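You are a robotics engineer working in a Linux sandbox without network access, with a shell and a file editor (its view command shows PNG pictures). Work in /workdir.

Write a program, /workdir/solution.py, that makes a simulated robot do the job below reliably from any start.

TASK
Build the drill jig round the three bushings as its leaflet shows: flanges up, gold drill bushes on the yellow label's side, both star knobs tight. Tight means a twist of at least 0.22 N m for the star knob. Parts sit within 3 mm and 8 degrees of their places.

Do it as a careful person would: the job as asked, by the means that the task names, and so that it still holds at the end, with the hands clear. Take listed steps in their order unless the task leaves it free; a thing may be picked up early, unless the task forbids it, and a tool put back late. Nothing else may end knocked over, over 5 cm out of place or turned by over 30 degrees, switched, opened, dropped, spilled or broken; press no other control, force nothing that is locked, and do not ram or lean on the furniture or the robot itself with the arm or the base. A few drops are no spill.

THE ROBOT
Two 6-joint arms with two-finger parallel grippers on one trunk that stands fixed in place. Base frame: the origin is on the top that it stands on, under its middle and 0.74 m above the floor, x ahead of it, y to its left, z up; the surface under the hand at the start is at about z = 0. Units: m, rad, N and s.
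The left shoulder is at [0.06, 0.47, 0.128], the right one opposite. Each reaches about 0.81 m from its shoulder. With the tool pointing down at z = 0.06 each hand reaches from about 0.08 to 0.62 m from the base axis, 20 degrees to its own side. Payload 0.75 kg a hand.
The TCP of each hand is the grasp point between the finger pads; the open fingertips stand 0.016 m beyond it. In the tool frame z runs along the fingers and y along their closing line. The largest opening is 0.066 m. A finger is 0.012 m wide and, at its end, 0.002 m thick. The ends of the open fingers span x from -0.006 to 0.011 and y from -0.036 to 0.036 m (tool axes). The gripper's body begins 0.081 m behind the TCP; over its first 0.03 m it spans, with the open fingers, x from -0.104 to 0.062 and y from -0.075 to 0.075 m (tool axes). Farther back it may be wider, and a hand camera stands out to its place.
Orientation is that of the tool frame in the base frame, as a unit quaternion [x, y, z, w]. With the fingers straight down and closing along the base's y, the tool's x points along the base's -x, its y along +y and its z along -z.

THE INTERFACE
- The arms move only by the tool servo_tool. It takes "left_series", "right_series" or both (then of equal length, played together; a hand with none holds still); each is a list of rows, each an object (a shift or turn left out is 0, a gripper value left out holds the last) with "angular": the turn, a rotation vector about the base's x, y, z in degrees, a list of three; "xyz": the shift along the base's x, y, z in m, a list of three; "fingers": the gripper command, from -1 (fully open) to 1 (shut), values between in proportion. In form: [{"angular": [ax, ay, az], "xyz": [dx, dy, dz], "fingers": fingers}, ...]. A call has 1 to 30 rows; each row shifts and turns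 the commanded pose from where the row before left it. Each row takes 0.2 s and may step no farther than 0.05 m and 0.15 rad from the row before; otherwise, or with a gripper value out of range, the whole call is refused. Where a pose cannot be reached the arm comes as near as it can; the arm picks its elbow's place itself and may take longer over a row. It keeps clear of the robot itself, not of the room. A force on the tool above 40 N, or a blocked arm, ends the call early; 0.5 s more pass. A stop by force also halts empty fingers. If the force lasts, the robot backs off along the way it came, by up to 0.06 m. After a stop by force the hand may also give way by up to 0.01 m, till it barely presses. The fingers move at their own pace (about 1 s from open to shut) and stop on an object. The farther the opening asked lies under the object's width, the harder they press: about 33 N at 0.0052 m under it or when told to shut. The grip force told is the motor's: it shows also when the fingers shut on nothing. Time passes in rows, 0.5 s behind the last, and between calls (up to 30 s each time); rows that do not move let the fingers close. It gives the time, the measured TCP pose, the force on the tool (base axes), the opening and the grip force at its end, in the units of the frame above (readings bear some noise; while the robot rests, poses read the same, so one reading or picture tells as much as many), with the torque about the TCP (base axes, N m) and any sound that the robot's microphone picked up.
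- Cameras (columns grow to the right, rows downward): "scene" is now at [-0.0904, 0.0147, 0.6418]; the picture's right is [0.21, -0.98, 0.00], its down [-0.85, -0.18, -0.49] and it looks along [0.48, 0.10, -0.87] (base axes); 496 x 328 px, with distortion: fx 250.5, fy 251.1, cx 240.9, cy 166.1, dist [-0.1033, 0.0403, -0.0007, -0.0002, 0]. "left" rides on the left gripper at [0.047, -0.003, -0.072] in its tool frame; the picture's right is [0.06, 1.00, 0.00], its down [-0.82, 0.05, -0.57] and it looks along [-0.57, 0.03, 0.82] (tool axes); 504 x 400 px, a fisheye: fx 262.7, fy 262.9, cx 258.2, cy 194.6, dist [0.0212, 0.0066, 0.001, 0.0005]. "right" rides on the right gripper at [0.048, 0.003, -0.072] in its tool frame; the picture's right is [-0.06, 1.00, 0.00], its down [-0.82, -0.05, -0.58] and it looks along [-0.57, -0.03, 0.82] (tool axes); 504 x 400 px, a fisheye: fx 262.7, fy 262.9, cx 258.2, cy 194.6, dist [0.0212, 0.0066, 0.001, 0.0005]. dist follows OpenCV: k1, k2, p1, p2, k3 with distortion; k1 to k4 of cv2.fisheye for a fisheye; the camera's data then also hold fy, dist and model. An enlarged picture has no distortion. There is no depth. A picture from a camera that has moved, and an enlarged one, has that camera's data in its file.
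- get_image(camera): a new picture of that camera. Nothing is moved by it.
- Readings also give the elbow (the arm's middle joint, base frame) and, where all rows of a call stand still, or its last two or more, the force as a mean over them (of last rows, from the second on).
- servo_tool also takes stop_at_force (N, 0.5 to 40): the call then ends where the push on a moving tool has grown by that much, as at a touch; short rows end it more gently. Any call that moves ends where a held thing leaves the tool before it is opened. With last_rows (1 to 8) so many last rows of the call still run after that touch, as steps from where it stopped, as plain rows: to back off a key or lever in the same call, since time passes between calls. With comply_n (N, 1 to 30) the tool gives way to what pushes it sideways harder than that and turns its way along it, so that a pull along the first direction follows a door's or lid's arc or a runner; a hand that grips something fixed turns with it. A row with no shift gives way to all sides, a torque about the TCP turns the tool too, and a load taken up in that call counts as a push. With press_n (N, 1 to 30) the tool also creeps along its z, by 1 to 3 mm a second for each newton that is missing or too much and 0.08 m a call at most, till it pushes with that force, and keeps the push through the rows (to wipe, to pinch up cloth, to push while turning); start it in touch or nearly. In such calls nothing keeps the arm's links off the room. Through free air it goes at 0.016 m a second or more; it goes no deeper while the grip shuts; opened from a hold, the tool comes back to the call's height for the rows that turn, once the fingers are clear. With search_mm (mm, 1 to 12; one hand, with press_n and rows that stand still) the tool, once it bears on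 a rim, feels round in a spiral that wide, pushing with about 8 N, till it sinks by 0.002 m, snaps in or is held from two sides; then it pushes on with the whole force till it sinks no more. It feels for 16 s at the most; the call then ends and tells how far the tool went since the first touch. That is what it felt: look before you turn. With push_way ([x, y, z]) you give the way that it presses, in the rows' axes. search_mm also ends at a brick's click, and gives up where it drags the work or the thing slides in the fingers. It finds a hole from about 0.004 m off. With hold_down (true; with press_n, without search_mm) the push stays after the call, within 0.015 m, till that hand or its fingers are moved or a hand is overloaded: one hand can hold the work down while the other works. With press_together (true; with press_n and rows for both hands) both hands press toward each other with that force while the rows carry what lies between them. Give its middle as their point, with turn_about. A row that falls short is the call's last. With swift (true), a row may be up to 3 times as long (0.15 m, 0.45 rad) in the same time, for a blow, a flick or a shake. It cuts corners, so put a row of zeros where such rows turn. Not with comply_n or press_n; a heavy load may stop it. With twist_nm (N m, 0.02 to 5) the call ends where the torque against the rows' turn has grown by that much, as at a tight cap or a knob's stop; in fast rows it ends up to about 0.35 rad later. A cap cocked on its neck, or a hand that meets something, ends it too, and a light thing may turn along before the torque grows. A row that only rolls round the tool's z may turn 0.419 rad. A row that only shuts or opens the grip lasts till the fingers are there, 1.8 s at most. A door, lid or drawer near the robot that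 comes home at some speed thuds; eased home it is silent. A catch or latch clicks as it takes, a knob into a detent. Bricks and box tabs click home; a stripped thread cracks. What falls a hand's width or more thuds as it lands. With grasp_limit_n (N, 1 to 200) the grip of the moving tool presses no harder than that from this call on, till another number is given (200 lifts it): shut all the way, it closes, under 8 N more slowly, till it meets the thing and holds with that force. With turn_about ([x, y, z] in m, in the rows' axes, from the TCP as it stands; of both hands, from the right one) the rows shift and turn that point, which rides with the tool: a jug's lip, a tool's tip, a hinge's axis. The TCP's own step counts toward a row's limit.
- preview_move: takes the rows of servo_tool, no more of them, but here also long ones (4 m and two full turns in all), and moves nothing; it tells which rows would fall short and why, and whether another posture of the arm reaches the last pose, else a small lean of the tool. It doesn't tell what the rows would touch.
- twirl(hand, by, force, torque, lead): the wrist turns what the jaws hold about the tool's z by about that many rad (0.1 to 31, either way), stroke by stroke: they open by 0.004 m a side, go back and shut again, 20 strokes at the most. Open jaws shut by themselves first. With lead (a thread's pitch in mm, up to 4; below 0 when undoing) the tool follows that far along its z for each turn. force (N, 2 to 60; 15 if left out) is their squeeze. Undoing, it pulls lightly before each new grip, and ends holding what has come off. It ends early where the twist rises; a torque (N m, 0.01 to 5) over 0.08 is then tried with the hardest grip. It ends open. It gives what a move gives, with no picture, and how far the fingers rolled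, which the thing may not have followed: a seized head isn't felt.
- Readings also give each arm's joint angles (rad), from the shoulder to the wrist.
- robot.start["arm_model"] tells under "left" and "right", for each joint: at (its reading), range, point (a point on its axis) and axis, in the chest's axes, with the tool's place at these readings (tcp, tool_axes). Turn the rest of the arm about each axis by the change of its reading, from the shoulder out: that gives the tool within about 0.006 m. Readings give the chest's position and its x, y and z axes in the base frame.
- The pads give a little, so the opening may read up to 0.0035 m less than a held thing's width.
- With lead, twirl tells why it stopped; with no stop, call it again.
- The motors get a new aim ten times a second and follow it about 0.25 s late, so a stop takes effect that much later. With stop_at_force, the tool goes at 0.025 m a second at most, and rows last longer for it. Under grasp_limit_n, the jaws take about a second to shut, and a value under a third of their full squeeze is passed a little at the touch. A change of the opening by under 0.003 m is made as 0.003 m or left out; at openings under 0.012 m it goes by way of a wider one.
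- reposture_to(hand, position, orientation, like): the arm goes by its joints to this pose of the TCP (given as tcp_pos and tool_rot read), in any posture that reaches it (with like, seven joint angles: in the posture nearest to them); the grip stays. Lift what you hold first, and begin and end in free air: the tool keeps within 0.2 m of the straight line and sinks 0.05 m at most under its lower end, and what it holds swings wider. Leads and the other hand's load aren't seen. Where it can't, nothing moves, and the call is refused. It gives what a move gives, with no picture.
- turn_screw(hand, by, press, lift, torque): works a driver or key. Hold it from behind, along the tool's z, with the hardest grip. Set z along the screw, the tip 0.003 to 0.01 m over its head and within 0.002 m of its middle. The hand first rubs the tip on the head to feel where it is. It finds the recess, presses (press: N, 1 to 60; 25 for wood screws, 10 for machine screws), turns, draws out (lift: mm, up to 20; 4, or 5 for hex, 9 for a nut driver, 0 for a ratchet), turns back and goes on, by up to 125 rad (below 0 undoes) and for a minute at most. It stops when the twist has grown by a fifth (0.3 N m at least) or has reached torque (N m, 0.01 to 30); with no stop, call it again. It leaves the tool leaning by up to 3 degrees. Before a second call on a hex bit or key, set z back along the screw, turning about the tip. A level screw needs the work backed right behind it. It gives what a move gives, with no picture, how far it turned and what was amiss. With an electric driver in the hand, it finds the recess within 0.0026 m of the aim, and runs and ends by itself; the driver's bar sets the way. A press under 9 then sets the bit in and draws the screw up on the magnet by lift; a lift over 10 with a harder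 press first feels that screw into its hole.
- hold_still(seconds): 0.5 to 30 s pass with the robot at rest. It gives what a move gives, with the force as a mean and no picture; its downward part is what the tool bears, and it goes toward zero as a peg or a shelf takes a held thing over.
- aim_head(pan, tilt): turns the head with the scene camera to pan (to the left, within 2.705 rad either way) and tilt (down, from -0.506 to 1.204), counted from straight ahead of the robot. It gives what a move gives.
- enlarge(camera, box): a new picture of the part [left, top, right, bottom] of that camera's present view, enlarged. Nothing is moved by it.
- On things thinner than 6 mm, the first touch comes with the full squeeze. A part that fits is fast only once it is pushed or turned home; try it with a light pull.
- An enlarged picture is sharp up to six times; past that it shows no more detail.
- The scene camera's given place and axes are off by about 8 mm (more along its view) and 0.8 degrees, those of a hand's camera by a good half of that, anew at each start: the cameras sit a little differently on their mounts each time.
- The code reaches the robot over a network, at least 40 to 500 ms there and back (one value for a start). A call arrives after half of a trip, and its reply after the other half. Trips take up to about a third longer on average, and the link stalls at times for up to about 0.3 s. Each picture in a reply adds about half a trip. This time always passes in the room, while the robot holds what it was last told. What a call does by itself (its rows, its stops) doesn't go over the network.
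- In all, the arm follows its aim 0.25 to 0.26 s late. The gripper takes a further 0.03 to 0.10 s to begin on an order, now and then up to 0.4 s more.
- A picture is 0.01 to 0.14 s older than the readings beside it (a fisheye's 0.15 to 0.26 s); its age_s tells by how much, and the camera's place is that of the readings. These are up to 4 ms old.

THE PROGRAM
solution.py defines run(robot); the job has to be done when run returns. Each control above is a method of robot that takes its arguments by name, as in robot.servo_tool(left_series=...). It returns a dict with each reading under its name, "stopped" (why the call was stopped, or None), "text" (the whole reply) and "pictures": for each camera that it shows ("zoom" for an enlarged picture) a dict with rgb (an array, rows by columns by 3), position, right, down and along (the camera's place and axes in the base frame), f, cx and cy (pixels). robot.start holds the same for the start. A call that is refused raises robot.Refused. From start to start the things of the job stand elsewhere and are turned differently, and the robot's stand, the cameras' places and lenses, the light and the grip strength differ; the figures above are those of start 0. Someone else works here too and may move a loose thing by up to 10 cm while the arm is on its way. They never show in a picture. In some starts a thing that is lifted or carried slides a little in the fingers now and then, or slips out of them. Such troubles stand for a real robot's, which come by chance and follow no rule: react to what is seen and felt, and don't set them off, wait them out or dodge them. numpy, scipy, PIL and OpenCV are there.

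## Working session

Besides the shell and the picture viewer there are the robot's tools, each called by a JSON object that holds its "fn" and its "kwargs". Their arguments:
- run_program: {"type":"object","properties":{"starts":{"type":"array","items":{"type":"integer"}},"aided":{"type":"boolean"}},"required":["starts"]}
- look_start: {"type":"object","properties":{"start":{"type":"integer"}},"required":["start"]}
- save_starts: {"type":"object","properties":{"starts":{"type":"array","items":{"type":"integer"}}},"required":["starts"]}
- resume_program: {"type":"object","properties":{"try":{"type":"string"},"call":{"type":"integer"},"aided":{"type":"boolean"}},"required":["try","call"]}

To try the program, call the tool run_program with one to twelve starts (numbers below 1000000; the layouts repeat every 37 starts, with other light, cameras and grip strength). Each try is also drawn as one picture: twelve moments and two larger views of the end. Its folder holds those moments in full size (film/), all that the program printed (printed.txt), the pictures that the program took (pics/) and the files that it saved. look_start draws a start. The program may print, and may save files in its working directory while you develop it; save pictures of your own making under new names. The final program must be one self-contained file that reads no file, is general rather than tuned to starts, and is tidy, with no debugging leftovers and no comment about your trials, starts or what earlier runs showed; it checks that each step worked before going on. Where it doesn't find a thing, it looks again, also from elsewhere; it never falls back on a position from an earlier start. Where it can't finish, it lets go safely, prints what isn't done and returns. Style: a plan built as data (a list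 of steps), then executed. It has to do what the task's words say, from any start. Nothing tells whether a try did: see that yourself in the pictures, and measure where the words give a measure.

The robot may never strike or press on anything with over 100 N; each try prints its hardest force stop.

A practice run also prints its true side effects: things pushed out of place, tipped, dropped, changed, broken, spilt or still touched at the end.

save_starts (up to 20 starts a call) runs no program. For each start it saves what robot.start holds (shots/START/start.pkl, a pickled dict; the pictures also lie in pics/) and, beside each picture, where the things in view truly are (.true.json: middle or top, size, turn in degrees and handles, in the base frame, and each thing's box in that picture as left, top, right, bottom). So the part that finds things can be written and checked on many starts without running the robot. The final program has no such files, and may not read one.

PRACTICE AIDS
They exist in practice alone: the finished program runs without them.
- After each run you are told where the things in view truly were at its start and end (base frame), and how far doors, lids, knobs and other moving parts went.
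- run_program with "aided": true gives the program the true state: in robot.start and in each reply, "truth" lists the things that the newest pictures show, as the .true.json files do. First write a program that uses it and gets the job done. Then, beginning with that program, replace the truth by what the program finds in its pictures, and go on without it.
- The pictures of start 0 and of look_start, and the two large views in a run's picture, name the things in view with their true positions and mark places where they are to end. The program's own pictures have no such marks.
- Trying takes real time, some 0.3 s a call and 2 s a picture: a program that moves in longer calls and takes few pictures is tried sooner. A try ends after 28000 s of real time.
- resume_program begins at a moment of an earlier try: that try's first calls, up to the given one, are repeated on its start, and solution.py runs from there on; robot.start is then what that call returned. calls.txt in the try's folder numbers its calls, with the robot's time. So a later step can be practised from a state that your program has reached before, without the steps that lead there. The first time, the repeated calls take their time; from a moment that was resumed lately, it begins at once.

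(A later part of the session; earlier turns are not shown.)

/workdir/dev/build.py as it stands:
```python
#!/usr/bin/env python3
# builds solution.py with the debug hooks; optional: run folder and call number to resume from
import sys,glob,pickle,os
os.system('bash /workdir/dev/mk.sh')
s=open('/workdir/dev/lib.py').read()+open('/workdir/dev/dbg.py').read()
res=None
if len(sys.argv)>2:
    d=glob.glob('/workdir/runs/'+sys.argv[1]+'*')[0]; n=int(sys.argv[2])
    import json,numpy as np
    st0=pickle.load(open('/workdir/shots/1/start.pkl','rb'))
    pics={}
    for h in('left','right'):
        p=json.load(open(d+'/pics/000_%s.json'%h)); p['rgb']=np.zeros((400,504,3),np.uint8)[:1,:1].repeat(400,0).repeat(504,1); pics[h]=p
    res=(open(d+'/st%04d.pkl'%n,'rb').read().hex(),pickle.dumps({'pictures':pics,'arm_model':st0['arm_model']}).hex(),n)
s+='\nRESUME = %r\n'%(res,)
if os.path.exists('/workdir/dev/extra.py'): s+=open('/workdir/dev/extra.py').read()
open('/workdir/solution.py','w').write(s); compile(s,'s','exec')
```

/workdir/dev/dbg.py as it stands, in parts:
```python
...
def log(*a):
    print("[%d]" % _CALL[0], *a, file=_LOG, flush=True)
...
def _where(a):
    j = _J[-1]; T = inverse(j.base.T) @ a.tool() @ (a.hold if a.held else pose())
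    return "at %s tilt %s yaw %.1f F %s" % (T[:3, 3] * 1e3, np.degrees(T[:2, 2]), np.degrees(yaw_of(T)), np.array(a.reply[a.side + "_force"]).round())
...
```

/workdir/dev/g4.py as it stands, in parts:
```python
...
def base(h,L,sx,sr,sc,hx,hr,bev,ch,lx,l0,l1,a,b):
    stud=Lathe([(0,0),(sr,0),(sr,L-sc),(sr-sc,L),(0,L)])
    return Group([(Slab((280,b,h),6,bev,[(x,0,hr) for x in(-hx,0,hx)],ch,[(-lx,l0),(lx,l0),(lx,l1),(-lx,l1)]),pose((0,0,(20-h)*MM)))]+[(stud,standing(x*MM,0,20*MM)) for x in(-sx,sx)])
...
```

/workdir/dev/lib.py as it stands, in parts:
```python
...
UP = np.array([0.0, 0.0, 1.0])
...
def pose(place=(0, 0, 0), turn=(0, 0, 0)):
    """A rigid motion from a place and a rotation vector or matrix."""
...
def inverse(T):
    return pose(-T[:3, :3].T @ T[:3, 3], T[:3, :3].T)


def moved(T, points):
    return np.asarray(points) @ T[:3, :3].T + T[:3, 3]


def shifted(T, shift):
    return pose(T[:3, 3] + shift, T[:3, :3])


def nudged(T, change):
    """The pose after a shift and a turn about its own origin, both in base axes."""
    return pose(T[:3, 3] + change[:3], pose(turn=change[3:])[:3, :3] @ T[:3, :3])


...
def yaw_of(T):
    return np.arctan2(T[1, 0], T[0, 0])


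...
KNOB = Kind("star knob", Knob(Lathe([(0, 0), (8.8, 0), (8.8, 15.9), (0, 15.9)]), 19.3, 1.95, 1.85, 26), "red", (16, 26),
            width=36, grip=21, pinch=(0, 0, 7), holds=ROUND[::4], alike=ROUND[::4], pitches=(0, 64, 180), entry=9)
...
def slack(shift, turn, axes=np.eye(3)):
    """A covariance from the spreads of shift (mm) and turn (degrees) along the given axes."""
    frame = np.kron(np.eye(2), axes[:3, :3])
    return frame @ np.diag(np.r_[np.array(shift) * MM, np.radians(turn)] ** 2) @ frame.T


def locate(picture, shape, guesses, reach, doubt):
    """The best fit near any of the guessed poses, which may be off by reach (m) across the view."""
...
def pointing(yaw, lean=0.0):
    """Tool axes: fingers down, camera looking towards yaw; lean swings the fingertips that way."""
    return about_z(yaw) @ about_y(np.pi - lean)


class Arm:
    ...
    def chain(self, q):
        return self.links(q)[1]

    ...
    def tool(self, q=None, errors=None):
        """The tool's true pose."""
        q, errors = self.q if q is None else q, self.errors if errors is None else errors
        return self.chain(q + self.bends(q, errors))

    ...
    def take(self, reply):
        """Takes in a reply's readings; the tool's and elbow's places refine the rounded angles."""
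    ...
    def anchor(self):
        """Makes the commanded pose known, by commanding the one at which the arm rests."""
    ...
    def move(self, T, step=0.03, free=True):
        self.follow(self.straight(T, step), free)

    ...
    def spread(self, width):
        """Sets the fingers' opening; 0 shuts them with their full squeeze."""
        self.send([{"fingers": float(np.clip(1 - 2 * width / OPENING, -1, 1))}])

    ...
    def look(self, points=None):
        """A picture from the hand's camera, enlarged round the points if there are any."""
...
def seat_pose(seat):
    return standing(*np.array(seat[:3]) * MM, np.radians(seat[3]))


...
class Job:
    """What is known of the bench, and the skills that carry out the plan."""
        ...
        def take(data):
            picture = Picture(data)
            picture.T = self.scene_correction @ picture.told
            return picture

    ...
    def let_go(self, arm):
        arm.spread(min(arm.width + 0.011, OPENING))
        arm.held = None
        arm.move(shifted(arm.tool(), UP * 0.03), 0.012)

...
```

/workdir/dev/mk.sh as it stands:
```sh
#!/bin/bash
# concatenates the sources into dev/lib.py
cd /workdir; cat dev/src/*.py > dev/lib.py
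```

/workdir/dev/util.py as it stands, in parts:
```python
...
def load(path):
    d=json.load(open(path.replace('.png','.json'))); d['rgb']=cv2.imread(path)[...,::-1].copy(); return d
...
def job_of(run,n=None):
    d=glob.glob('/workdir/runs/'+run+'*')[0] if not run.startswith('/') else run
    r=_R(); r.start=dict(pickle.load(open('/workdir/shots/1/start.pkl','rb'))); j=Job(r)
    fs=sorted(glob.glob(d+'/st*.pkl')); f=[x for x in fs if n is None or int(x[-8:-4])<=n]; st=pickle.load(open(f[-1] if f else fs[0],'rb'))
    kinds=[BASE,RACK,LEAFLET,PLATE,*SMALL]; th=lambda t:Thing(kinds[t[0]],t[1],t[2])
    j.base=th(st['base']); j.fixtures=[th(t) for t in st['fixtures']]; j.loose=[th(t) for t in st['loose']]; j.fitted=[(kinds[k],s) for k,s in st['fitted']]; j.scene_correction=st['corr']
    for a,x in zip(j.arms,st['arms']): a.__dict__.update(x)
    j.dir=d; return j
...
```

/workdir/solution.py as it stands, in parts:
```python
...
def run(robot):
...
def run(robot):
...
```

View /workdir/runs/018_start13/film.png

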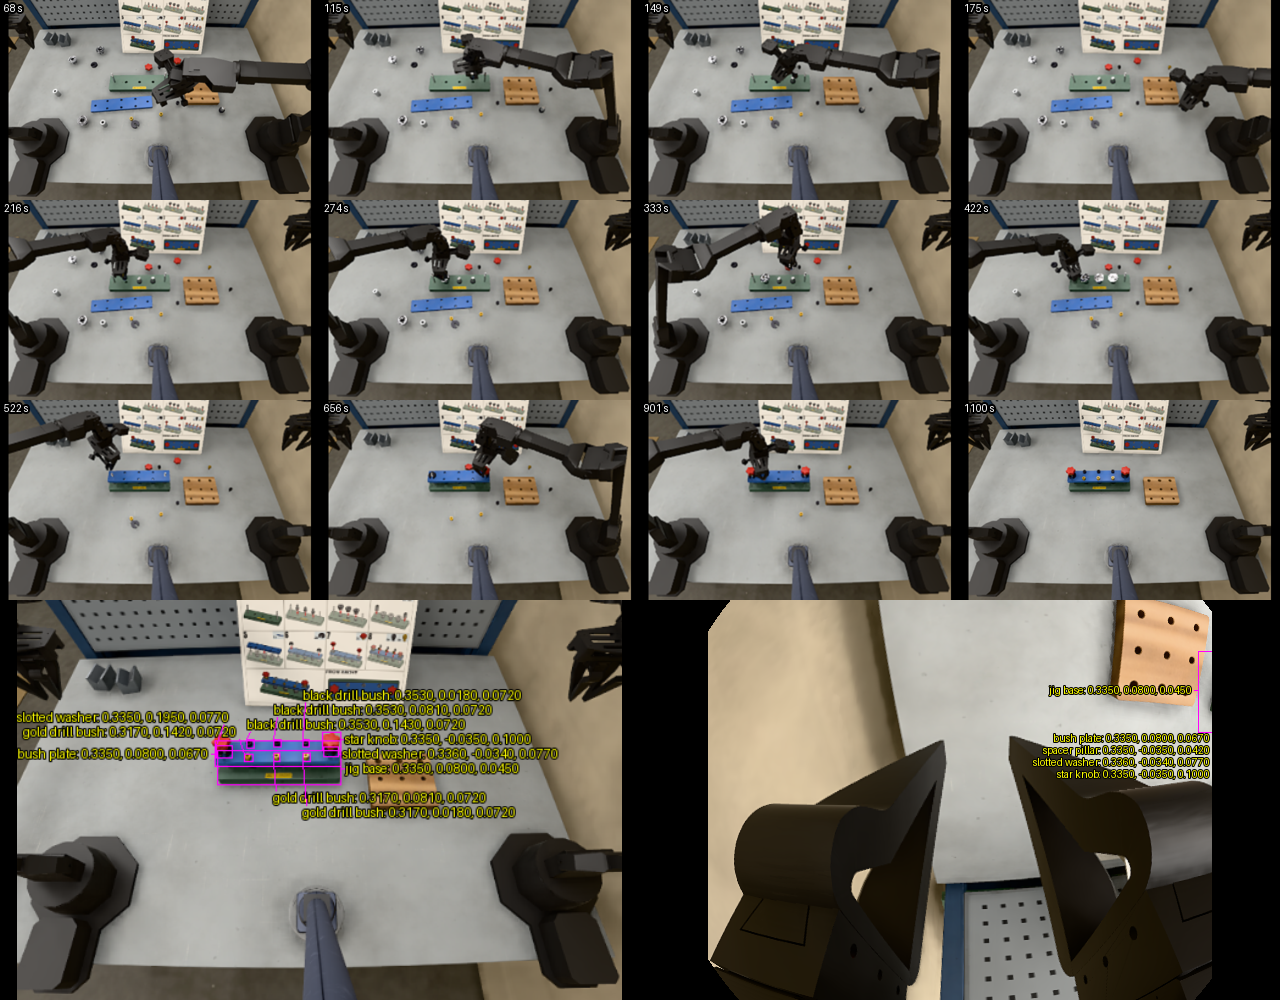

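```bash
cd /workdir/dev; python3 -c "
from util import *
j=job_of('018',322); print(j.arms[0].limits, j.arms[1].limits, j.arms[0].sign,j.arms[1].sign)"; grep -E "^\[(32[6-9]|330|26[6-9]|27[0-9]|280)\]" ../runs/018*/log.txt | cut -c1-200
```

```text
[[-3.0543  3.0543]
 [-1.8151  1.2217]
 [ 0.0349  3.1067]
 [-3.0543  3.0543]
 [-1.8326  2.1991]
 [-3.0543  3.0543]] [[-3.0543  3.0543]
 [-1.8151  1.2217]
 [ 0.0349  3.1067]
 [-3.0543  3.0543]
 [-1.8326  2.1991]
 [-3.0543  3.0543]] -1.0 1.0
[266]       move z 43.8 err [ 1.02 -0.09 -0.67] [ 0.18 -0.1  -0.12] F [ 1. -1.  2.]
[267]       move z 18.8 err [-0.3  -0.14  0.07] [0.08 0.36 0.01] F [ 0. -1.  2.]
[268]       spread 0.0 -> 55.8 25.2
[269]       move z 42.9 err [-1.62  2.95 -4.14] [0.22 0.41 0.02] F [ 0.  0. -9.]
[269]  FIT (0, 0, 60, 0)
[271]    see sight_jig sup 0.64 n 390 d [0.32 1.06 1.1 ] [ 0.   -0.17  0.29]
[272]    see sight_held sup 0.71 n 282 d [ 0.01 -0.75  2.2 ] [ 0.   -0.38  0.25]
[272]    hold [ 2.86 -0.06  9.87] axis [ 0.12 -0.72]
[273]       move z 128.5 err [-1.06  0.56 -1.04] [0.1  0.03 0.03] F [-5.  6. -6.]
[274]       move z 120.5 err [ 1.69 -0.43  0.9 ] [ 0.11  0.03 -0.02] F [ 0. -1. -1.]
[275]       move z 115.5 err [ 0.79 -1.54  2.25] [-0.1  -0.24 -0.02] F [ 5. -7. -4.]
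[276]       move z 111.5 err [ 0.54  0.09 -0.55] [-0.01 -0.15  0.03] F [ 0. -2. -1.]
[277]       move z 100.5 err [0.48 0.53 0.11] [-0.15 -0.14  0.24] F [ 0. -1. -2.]
[278]       move z 75.5 err [ 0.49 -0.01  3.61] [-0.16 -0.04  0.27] F [-1.  1.  8.]
[278]   release at [ 0.02  0.32 61.71] tilt [-0.16 -0.2 ] yaw -179.7 F [-1.  1.  8.]
[279]       spread 66.0 -> 65.9 0.0
[280]       move z 108.4 err [ 1.9  -0.13  5.67] [-0.5  -0.33 -0.25] F [ 1. -1. -2.]
[280] STATE
[280] PICK t=503 left washer at [453.73 321.76   4.56] lean -0.00 yaw 84 -> [335.38 193.7   90.99] yaw 135 cost 0.29 open 50
[326]    see pick sup 0.79 n 330 d [ 0.35 -0.28 -0.52] [0.04 0.28 0.71]
[327]       move z 55.6 err [ 1.6 -0.1  1.3] [ 0.04 -0.08 -0.02] F [2. 1. 3.]
[328]       move z 30.6 err [ 0.36 -0.01  0.14] [-0.14  0.13  0.04] F [ 0. -0.  2.]
[329]       spread 0.0 -> 35.9 24.4
[330]       move z 54.3 err [-1.36 -1.02 -3.85] [-0.42  0.23 -0.14] F [-0.  0. -4.]
[330]  FIT (115, 0, 81, 0)
```

```bash
cd /workdir/dev; cat > extra.py <<'E'
def _roll(arm, angle, step, **k):
    n = int(np.ceil(abs(angle) / step)); z = arm.chain(arm.aim)[:3, 2]
    r = arm.robot.servo_tool(**{arm.side + "_series": [{"angular": list(np.degrees(z * angle / n))}] * n}, **k)
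    q0 = arm.q; arm.take(r); arm.aim = arm.aim + [0, 0, 0, 0, 0, arm.sign * angle]
    log("      roll %.3f got %.3f lag %.3f" % (angle, arm.sign * (arm.q - q0)[5], arm.sign * (arm.aim - arm.q)[5]), "Tz", r[arm.side + "_ft_torque"], "w %.1f" % (arm.width * 1e3), _where(arm))
    return r
def _tighten(self, arm, seat):
    arm.hold = pose(arm.hold[:3, 3], arm.hold[:3, :3])
    def see():
        picture = arm.look(moved(self.base.T @ seat_pose(seat), KNOB.shape.bounds * 1.4))
        T = arm.tool() @ arm.hold
        fit = locate(picture, KNOB.shape, [nudged(T, (0, 0, z, 0, 0, t)) for z in (-0.003, 0, 0.003) for t in (-0.2, 0, 0.2)], 0.005, slack((2, 2, 2), (1, 1, 5)))
        log("   knob at", (inverse(self.base.T) @ fit.T)[:3, 3] * 1e3, "in hand", (inverse(arm.tool()) @ fit.T)[:3, 3] * 1e3, np.degrees(yaw_of(inverse(T) @ fit.T)))
    axis = self.base.T @ seat_pose(seat)
    def over(z, q5):
        T = arm.tool(); T = pose(np.r_[centre, z], pointing(yaw_of(T) + np.pi)); return T
    centre = arm.tool()[:2, 3]; z = arm.tool()[2, 3]
    arm.move(shifted(arm.tool(), -UP * 0.003), free=False)
    for stroke in range(12):
        room = 2.3 - arm.sign * arm.q[5]
        angle = min(room // (np.pi / 3) * np.pi / 3, 4 * np.pi / 3) if stroke == 0 else 4 * np.pi / 3
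        r = _roll(arm, angle, 0.4 if stroke < 5 else 0.148, twist_nm=0.15) if angle > 0 else {"stopped": None}
        z -= angle / 2 / np.pi * 0.00125
        if r["stopped"]:
            arm.aim = None; arm.anchor()
            for k in range(12):
                r = _roll(arm, 0.02, 0.1)
                if abs(r[arm.side + "_ft_torque"][2]) > 0.45: break
            break
        arm.spread(0.048); see()
        _roll(arm, -4 * np.pi / 3, 0.4)
        arm.move(over(z, 0))
        arm.spread(0)
    arm.spread(0.048); see()
    self.fitted.append((KNOB, seat)); self.let_go(arm)
    raise SystemExit
Job.tighten = _tighten
E
python3 build.py 018_start13 322
```

```text
Traceback (most recent call last):
  File "/workdir/dev/build.py", line 13, in <module>
    p=json.load(open(d+'/pics/000_%s.json'%h)); p['rgb']=np.zeros((400,504,3),np.uint8)[:1,:1].repeat(400,0).repeat(504,1); pics[h]=p
                ~~~~^^^^^^^^^^^^^^^^^^^^^^^^^
FileNotFoundError: [Errno 2] No such file or directory: '/workdir/runs/018_start13/pics/000_left.json'
```

{"fn": "resume_program", "kwargs": {"try": "018_start13", "call": 322}}

```text
start 13: the program ran to its end; ended at 575 s after 4 calls; force stops 0; side effects: none; picture: runs/019_start13/film.png
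truly, at the start (base frame, m): jig base middle [0.335, 0.08, 0.045], turned -90.0 degrees; locating spigot middle [0.44, -0.199, 0.022], turned -12.0 degrees; undrilled bushing middle [0.482, 0.434, 0.013], turned -156.0 degrees; gold drill bush middle [0.157, 0.108, 0.011], turned -91.0 degrees; black drill bush middle [0.43, -0.013, 0.011], turned 179.0 degrees; locating spigot middle [0.191, -0.277, 0.022], turned 15.0 degrees; undrilled bushing middle [0.147, 0.311, 0.013], turned 72.0 degrees; gold drill bush middle [0.429, -0.265, 0.011], turned 81.0 degrees; black drill bush middle [0.299, -0.343, 0.011], turned -10.0 degrees; locating spigot middle [0.389, -0.092, 0.022], turned 36.0 degrees; undrilled bushing middle [0.547, 0.299, 0.013], turned -155.0 degrees; gold drill bush middle [0.176, -0.015, 0.011], turned -90.0 degrees; black drill bush middle [0.23, -0.089, 0.011], turned -149.0 degrees; bush plate middle [0.23, 0.157, 0.006], turned -85.0 degrees; spacer pillar middle [0.283, 0.463, 0.018], turned -35.0 degrees; slotted washer middle [0.137, 0.093, 0.005], turned -45.0 degrees
truly, at the end (base frame, m): jig base middle [0.335, 0.08, 0.045], turned -90.0 degrees; locating spigot middle [0.335, 0.08, 0.032], turned 19.0 degrees; undrilled bushing middle [0.335, 0.143, 0.047], turned 159.0 degrees; gold drill bush middle [0.157, 0.108, 0.011], turned -91.0 degrees; black drill bush middle [0.43, -0.013, 0.011], turned 179.0 degrees; locating spigot middle [0.335, 0.142, 0.032], turned 60.0 degrees; undrilled bushing middle [0.335, 0.08, 0.047], turned 87.0 degrees; gold drill bush middle [0.429, -0.265, 0.011], turned 81.0 degrees; black drill bush middle [0.299, -0.343, 0.011], turned -10.0 degrees; locating spigot middle [0.335, 0.018, 0.032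], turned 38.0 degrees; gold drill bush middle [0.176, -0.015, 0.011], turned -90.0 degrees; black drill bush middle [0.23, -0.089, 0.011], turned -149.0 degrees; bush plate middle [0.335, 0.08, 0.067], turned -90.0 degrees; slotted washer middle [0.336, -0.035, 0.077], turned -91.0 degrees; spacer pillar middle [0.335, 0.195, 0.042], turned 19.0 degrees; slotted washer middle [0.336, 0.195, 0.077], turned -89.0 degrees
EXC Trouble('a pose lies out of reach')
fitted 4 real 14 s
```

```bash
cd /workdir; d=$(ls -d runs/* | tail -1); sed -n '18,$p' $d/log.txt | grep -v "see see" | cut -c1-220 | head -90
```

```text
<run_path>.Trouble: the right arm did not arrive

During handling of the above exception, another exception occurred:

Traceback (most recent call last):
  File "solution.py", line 1624, in run
    _run(r)
    ~~~~^^^
  File "solution.py", line 1527, in run
    job.carry_out(step)
    ~~~~~~~~~~~~~^^^^^^
  File "solution.py", line 1648, in _co
    except Trouble as t: log("TROUBLE", t); _rec(self)
                                            ~~~~^^^^^^
  File "solution.py", line 1643, in _rec
    self.survey()
    ~~~~~~~~~~~^^
  File "solution.py", line 1345, in survey
    self.park(arm)
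    ~~~~~~~~~^^^^^
  File "solution.py", line 1248, in park
    self.travel(arm, T)
    ~~~~~~~~~~~^^^^^^^^
  File "solution.py", line 1225, in travel
    path = arm.straight(cruising(arm.tool(), *load)) if lowest(arm.tool(), *load) < CRUISE - 0.01 else [arm.q]
           ~~~~~~~~~~~~^^^^^^^^^^^^^^^^^^^^^^^^^^^^^
  File "solution.py", line 920, in straight
    raise Trouble("a pose lies out of reach")
<run_path>.Trouble: a pose lies out of reach

[154] END fitted 4 real 14 s
```

```bash
cd /workdir/dev; python3 - <<'E'
s=open('build.py').read()
s=s.replace("json.load(open(d+'/pics/000_%s.json'%h))","json.load(open(sorted(glob.glob('/workdir/runs/*_'+d.split('_')[-1]+'/pics/000_%s.json'%h))[-1]))")
s=s.replace("os.system('bash","open('/workdir/solution.py','w').write('def run(robot): print(\"BUILD FAILED\")\\n')\nos.system('bash")
open('build.py','w').write(s)
E
python3 build.py 018_start13 322 && echo ok
```

```text
ok
```

{"fn": "resume_program", "kwargs": {"try": "018_start13", "call": 322}}

```text
start 13: the program ran to its end; ended at 714 s after 96 calls; force stops 0; side effects: none; picture: runs/020_start13/film.png
truly, at the start (base frame, m): jig base middle [0.335, 0.08, 0.045], turned -90.0 degrees; locating spigot middle [0.44, -0.199, 0.022], turned -12.0 degrees; undrilled bushing middle [0.482, 0.434, 0.013], turned -156.0 degrees; gold drill bush middle [0.157, 0.108, 0.011], turned -91.0 degrees; black drill bush middle [0.43, -0.013, 0.011], turned 179.0 degrees; locating spigot middle [0.191, -0.277, 0.022], turned 15.0 degrees; undrilled bushing middle [0.147, 0.311, 0.013], turned 72.0 degrees; gold drill bush middle [0.429, -0.265, 0.011], turned 81.0 degrees; black drill bush middle [0.299, -0.343, 0.011], turned -10.0 degrees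; locating spigot middle [0.389, -0.092, 0.022], turned 36.0 degrees; undrilled bushing middle [0.547, 0.299, 0.013], turned -155.0 degrees; gold drill bush middle [0.176, -0.015, 0.011], turned -90.0 degrees; black drill bush middle [0.23, -0.089, 0.011], turned -149.0 degrees; bush plate middle [0.23, 0.157, 0.006], turned -85.0 degrees; spacer pillar middle [0.283, 0.463, 0.018], turned -35.0 degrees; slotted washer middle [0.137, 0.093, 0.005], turned -45.0 degrees
truly, at the end (base frame, m): jig base middle [0.335, 0.08, 0.045], turned -90.0 degrees; gold drill bush middle [0.157, 0.108, 0.011], turned -91.0 degrees; black drill bush middle [0.43, -0.013, 0.011], turned 179.0 degrees; gold drill bush middle [0.429, -0.265, 0.011], turned 81.0 degrees; black drill bush middle [0.299, -0.343, 0.011], turned -10.0 degrees; undrilled bushing middle [0.334, 0.018, 0.047], turned -130.0 degrees; gold drill bush middle [0.176, -0.015, 0.011], turned -90.0 degrees; black drill bush middle [0.23, -0.089, 0.011], turned -149.0 degrees; bush plate middle [0.335, 0.08, 0.067], turned -90.0 degrees; slotted washer middle [0.336, -0.034, 0.077], turned -91.0 degrees; spacer pillar middle [0.335, 0.195, 0.042], turned 19.0 degrees; slotted washer middle [0.336, 0.195, 0.077], turned -89.0 degrees; star knob middle [0.335, -0.035, 0.094], turned 177.0 degrees; star knob middle [0.426, 0.04, 0.013], turned 39.0 degrees; bush block middle [0.295, -0.2, 0.011], turned -90.0 degrees; jig leaflet middle [0.629, -0.032, 0.133], turned -92.0 degrees
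EXC SystemExit()
fitted 12 real 314 s
```

```bash
cd /workdir; d=$(ls -d runs/* | tail -1); sed -n '18,$p' $d/log.txt | grep -v "see see" | cut -c1-220 | head -90
```

```text
[338]       move z 122.7 err [-0.32  0.25 -0.74] [ 0.05  0.23 -0.32] F [ 6.  8. -0.]
[339]       move z 111.7 err [0.08 0.47 8.27] [ 0.77 -0.57  0.02] F [ 3.  3. 18.]
[340]       move z 117.0 err [ 0.03 -0.01  3.09] [ 0.22 -0.23  0.12] F [ 3.  3. 16.]
[341]       roll 2.094 got 2.077 lag 0.016 Tz [-0.56, 0.21, 0.06] w 35.9 at [114.59  -1.08  91.7 ] tilt [ 0.27 -0.53] yaw 61.3 F [-3. -6.  5.]
[342]       spread 48.0 -> 48.0 0.1
[343]    knob at [114.75  -1.61  91.39] in hand [ 0.67  0.05 22.  ] 0.6292596456733116
[344]       roll -4.189 got -4.176 lag -0.008 Tz [-0.09, 0.06, 0.02] w 48.0 at [113.42  -0.78  84.21] tilt [ 0.32 -0.09] yaw -60.1 F [-1. -1.  1.]
[345]       move z 119.6 err [-0.52 -1.05 -1.86] [-0.06  0.04  0.16] F [-6. -8. -2.]
[346]       spread 0.0 -> 36.3 24.8
[347]       roll 4.189 got 4.172 lag 0.018 Tz [0.49, -0.26, 0.07] w 36.3 at [115.3   -0.22  90.07] tilt [-0.53  0.31] yaw 61.0 F [ -8. -12.  -0.]
[348]       spread 48.0 -> 48.0 0.0
[349]    knob at [114.94  -1.4   90.69] in hand [ 2.35 -0.12 25.01] 1.2745648141764303
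[350]       roll -4.189 got -4.165 lag -0.012 Tz [-0.03, 0.09, 0.02] w 48.0 at [114.38   1.62  89.36] tilt [-0.18  0.2 ] yaw -60.8 F [-3. -5. -1.]
[351]       move z 118.7 err [ 0.13 -0.99 -2.  ] [-0.33  0.26 -0.09] F [ 1.  1. -4.]
[352]       spread 0.0 -> 36.3 24.5
[353]       roll 4.189 got 4.178 lag 0.016 Tz [-0.15, 0.11, 0.05] w 36.3 at [115.25  -0.96  90.12] tilt [-0.49 -0.01] yaw 59.9 F [  1.  -1. -11.]
[354]       spread 48.0 -> 48.4 0.1
[355]    knob at [114.6   -1.54  90.08] in hand [ 1.35  0.82 27.56] 3.1277427050014377
[356]       roll -4.189 got -4.178 lag -0.010 Tz [-0.02, -0.06, 0.01] w 48.4 at [113.51  -0.27  92.32] tilt [ 0.05 -0.08] yaw -61.5 F [ 3.  3. -2.]
[357]       move z 117.9 err [-1.8   0.12  1.87] [0.   0.06 0.55] F [-4. -4. -0.]
[358]       spread 0.0 -> 36.7 25.4
[359]       roll 4.189 got 4.175 lag 0.015 Tz [0.21, -0.04, 0.03] w 36.3 at [115.29  -0.32  91.76] tilt [-0.35  0.41] yaw 59.2 F [ -6. -10.   1.]
[360]       spread 48.0 -> 48.4 0.1
[361]    knob at [114.63  -1.64  89.02] in hand [ 2.6  -0.69 28.9 ] 3.141633885465179
[362]       roll -4.189 got -4.177 lag -0.010 Tz [0.06, 0.01, -0.02] w 48.4 at [112.93   2.    89.34] tilt [0.15 0.17] yaw -62.2 F [-3. -6. -1.]
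[363]       move z 117.1 err [0.77 0.61 0.1 ] [ 0.21 -0.04  0.1 ] F [6. 8. 1.]
[364]       spread 0.0 -> 36.3 24.8
[365]       roll 4.189 got 4.175 lag 0.021 Tz [-0.18, 0.19, 0.07] w 36.3 at [114.86  -1.12  90.22] tilt [-0.27 -0.12] yaw 58.7 F [ -1.  -2. -11.]
[366]       spread 48.0 -> 48.4 0.0
[367]    knob at [114.57  -1.43  88.33] in hand [ 1.17 -1.05 31.57] 4.179611210935718
[368]       roll -4.189 got -4.175 lag -0.011 Tz [0.13, -0.11, 0.01] w 48.4 at [112.19   1.16  94.16] tilt [ 0.54 -0.53] yaw -63.1 F [-1. -1. -2.]
[369]       move z 116.2 err [-0.34  0.88 -0.21] [0.14 0.24 0.21] F [-2. -2.  2.]
[370]       spread 0.0 -> 36.7 24.4
[371]       roll 4.189 got 4.182 lag 0.011 Tz [0.11, -0.02, 0.04] w 36.3 at [114.1   -1.98  87.52] tilt [-0.42  0.63] yaw 57.4 F [-5. -7. -0.]
[372]       spread 48.0 -> 47.6 0.1
[373]    knob at [114.17  -1.82  87.63] in hand [ 0.51  0.44 26.86] 5.24201116990061
[374]       roll -4.189 got -4.170 lag -0.012 Tz [-0.01, 0.0, 0.01] w 47.6 at [114.45  -0.8   85.07] tilt [-0.36  0.65] yaw -64.0 F [-3. -4. -0.]
[375]       move z 115.4 err [-0.22 -1.07 -1.87] [-0.43  0.31 -0.44] F [ 0. -1. -3.]
[376]       spread 0.0 -> 37.1 25.2
[377]       roll 4.189 got 4.187 lag 0.004 Tz [-0.09, 0.19, 0.04] w 36.7 at [115.    -0.66  87.  ] tilt [-0.58 -0.03] yaw 55.8 F [ -3.  -5. -11.]
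[378]       spread 48.0 -> 48.0 0.1
[379]    knob at [114.3   -1.55  87.64] in hand [ 1.76 -2.6  31.29] 7.083783664414986
[380]       roll -4.189 got -4.181 lag -0.008 Tz [-0.08, 0.02, 0.03] w 48.0 at [111.68   0.48  92.04] tilt [ 0.46 -0.36] yaw -64.8 F [ 2.  4. -0.]
[381]       move z 114.6 err [0.52 0.07 0.6 ] [ 0.31 -0.14  0.16] F [-1. -2.  1.]
[382]       spread 0.0 -> 38.6 24.8
[383]       roll 4.189 got 4.180 lag 0.011 Tz [0.05, 0.07, 0.03] w 38.6 at [114.5   -1.37  85.83] tilt [-0.23  0.49] yaw 55.6 F [-5. -6.  0.]
[384]       spread 48.0 -> 48.8 0.1
[385]    knob at [115.62  -0.08  85.15] in hand [-0.13  0.07 27.52] 13.689911172181306
[386]       roll -4.189 got -4.169 lag -0.011 Tz [0.01, -0.04, 0.02] w 48.8 at [113.52   1.36  84.57] tilt [0.01 0.11] yaw -65.6 F [-0. -2.  0.]
[387]       move z 113.7 err [-0.96  0.19  0.25] [-0.1  -0.02 -0.1 ] F [6. 8. 1.]
[388]       spread 0.0 -> 38.6 24.8
[389]       roll 4.189 got 4.185 lag 0.007 Tz [-0.2, 0.22, 0.06] w 38.6 at [114.45  -0.9   87.15] tilt [-0.26 -0.26] yaw 54.5 F [ 2.  2. -4.]
[390]       spread 48.0 -> 48.8 0.0
[391]    knob at [113.17  -5.66  82.58] in hand [ 5.3  -0.75 31.78] 11.71328948123039
[392]       roll -4.189 got -4.180 lag -0.009 Tz [0.13, -0.04, -0.02] w 48.8 at [114.03  -0.46  88.49] tilt [ 0.03 -0.17] yaw -66.4 F [-1. -1. -3.]
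[393]       move z 112.9 err [-0.39 -0.78  0.28] [-0.27 -0.02  0.37] F [-5. -6. -1.]
[394]       spread 0.0 -> 38.6 24.9
[395]       roll 4.189 got 4.177 lag 0.017 Tz [0.09, -0.08, 0.11] w 38.6 at [114.54  -0.76  84.47] tilt [-0.52  0.37] yaw 54.4 F [-5. -8.  1.]
[396]       spread 48.0 -> 48.8 0.1
[397]    knob at [113.99  -5.11  79.68] in hand [ 5.49 -2.25 31.77] 12.363829216186454
[398]       roll -4.189 got -4.177 lag -0.011 Tz [0.03, -0.05, 0.01] w 48.8 at [112.48   1.92  83.58] tilt [ 0.15 -0.04] yaw -67.2 F [-1. -1. -1.]
[399]       move z 112.1 err [0.35 0.61 0.28] [ 0.1   0.07 -0.27] F [6. 9. 1.]
[400]       spread 0.0 -> 38.6 24.7
[401]       servo_tool stopped: stopped in row 3 (right hand): the torque grew by the amount asked; the commanded pose is now the measured one ['stopped in row 3 (right hand): the torque grew by the amount asked; the com
[401]       roll 4.189 got 0.254 lag 3.937 Tz [-0.05, 0.04, -0.23] w 38.6 at [115.72   1.92  85.78] tilt [-0.08 -0.14] yaw -82.3 F [1. 2. 4.]
[403]       roll 0.020 got 0.004 lag 0.025 Tz [0.16, -0.05, 0.24] w 38.6 at [115.74   1.91  85.8 ] tilt [-0.09 -0.13] yaw -82.3 F [-3. -2.  0.]
[404]       roll 0.020 got 0.023 lag 0.023 Tz [0.28, -0.14, 0.23] w 38.6 at [115.72   1.99  85.82] tilt [-0.09 -0.17] yaw -83.6 F [-3. -5. -2.]
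[405]       roll 0.020 got 0.020 lag 0.022 Tz [0.29, 0.01, 0.28] w 38.6 at [115.74   2.02  85.82] tilt [-0.07 -0.16] yaw -84.8 F [-2. -2. -0.]
[406]       roll 0.020 got 0.018 lag 0.024 Tz [0.25, -0.09, 0.31] w 38.6 at [115.7    1.97  85.83] tilt [-0.08 -0.13] yaw -85.8 F [-2. -2. -1.]
[407]       roll 0.020 got 0.020 lag 0.024 Tz [0.18, 0.02, 0.29] w 38.6 at [115.83   1.95  85.79] tilt [-0.09 -0.13] yaw -87.0 F [0. 1. 0.]
[408]       roll 0.020 got 0.017 lag 0.027 Tz [0.13, 0.05, 0.34] w 38.6 at [115.83   1.95  85.79] tilt [-0.09 -0.13] yaw -87.9 F [2. 1. 1.]
[409]       roll 0.020 got 0.016 lag 0.031 Tz [0.14, -0.02, 0.32] w 38.6 at [115.83   1.96  85.8 ] tilt [-0.09 -0.14] yaw -88.9 F [-1. -1.  0.]
[410]       roll 0.020 got 0.019 lag 0.032 Tz [0.09, 0.06, 0.37] w 38.6 at [115.92   1.98  85.8 ] tilt [-0.09 -0.13] yaw -90.0 F [2. 2. 1.]
[411]       roll 0.020 got 0.022 lag 0.030 Tz [0.13, -0.03, 0.42] w 38.6 at [115.97   1.94  85.79] tilt [-0.13 -0.15] yaw -91.2 F [-1. -1.  0.]
[412]       roll 0.020 got 0.013 lag 0.037 Tz [0.15, -0.03, 0.41] w 38.6 at [115.94   1.99  85.82] tilt [-0.13 -0.14] yaw -92.0 F [-1. -2. -1.]
[413]       roll 0.020 got 0.021 lag 0.036 Tz [0.15, 0.0, 0.43] w 38.6 at [115.95   1.96  85.77] tilt [-0.12 -0.09] yaw -93.2 F [-1. -1.  0.]
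[414]       roll 0.020 got 0.017 lag 0.038 Tz [0.33, -0.09, 0.43] w 38.6 at [115.95   1.97  85.77] tilt [-0.11 -0.08] yaw -94.2 F [-2. -2. -0.]
[415]       spread 48.0 -> 48.8 0.0
[416]    knob at [116.99   4.12  80.13] in hand [ 5.01  1.2  32.7 ] -10.761367110512559
[416]   release at [115.46   0.14  85.64] tilt [-0.22 -0.16] yaw -95.9 F [-2. -4. -2.]
[417]       spread 59.8 -> 59.7 0.1
[418]       move z 143.6 err [ 0.91 -0.45 -0.56] [-0.28 -0.1  -0.23] F [ 0. -0. -4.]
[418] Traceback (most recent call last):
  File "solution.py", line 1624, in run
    _run(r)
    ~~~~^^^
  File "solution.py", line 1527, in run
    job.carry_out(step)
    ~~~~~~~~~~~~~^^^^^^
  File "solution.py", line 1520, in carry_out
```

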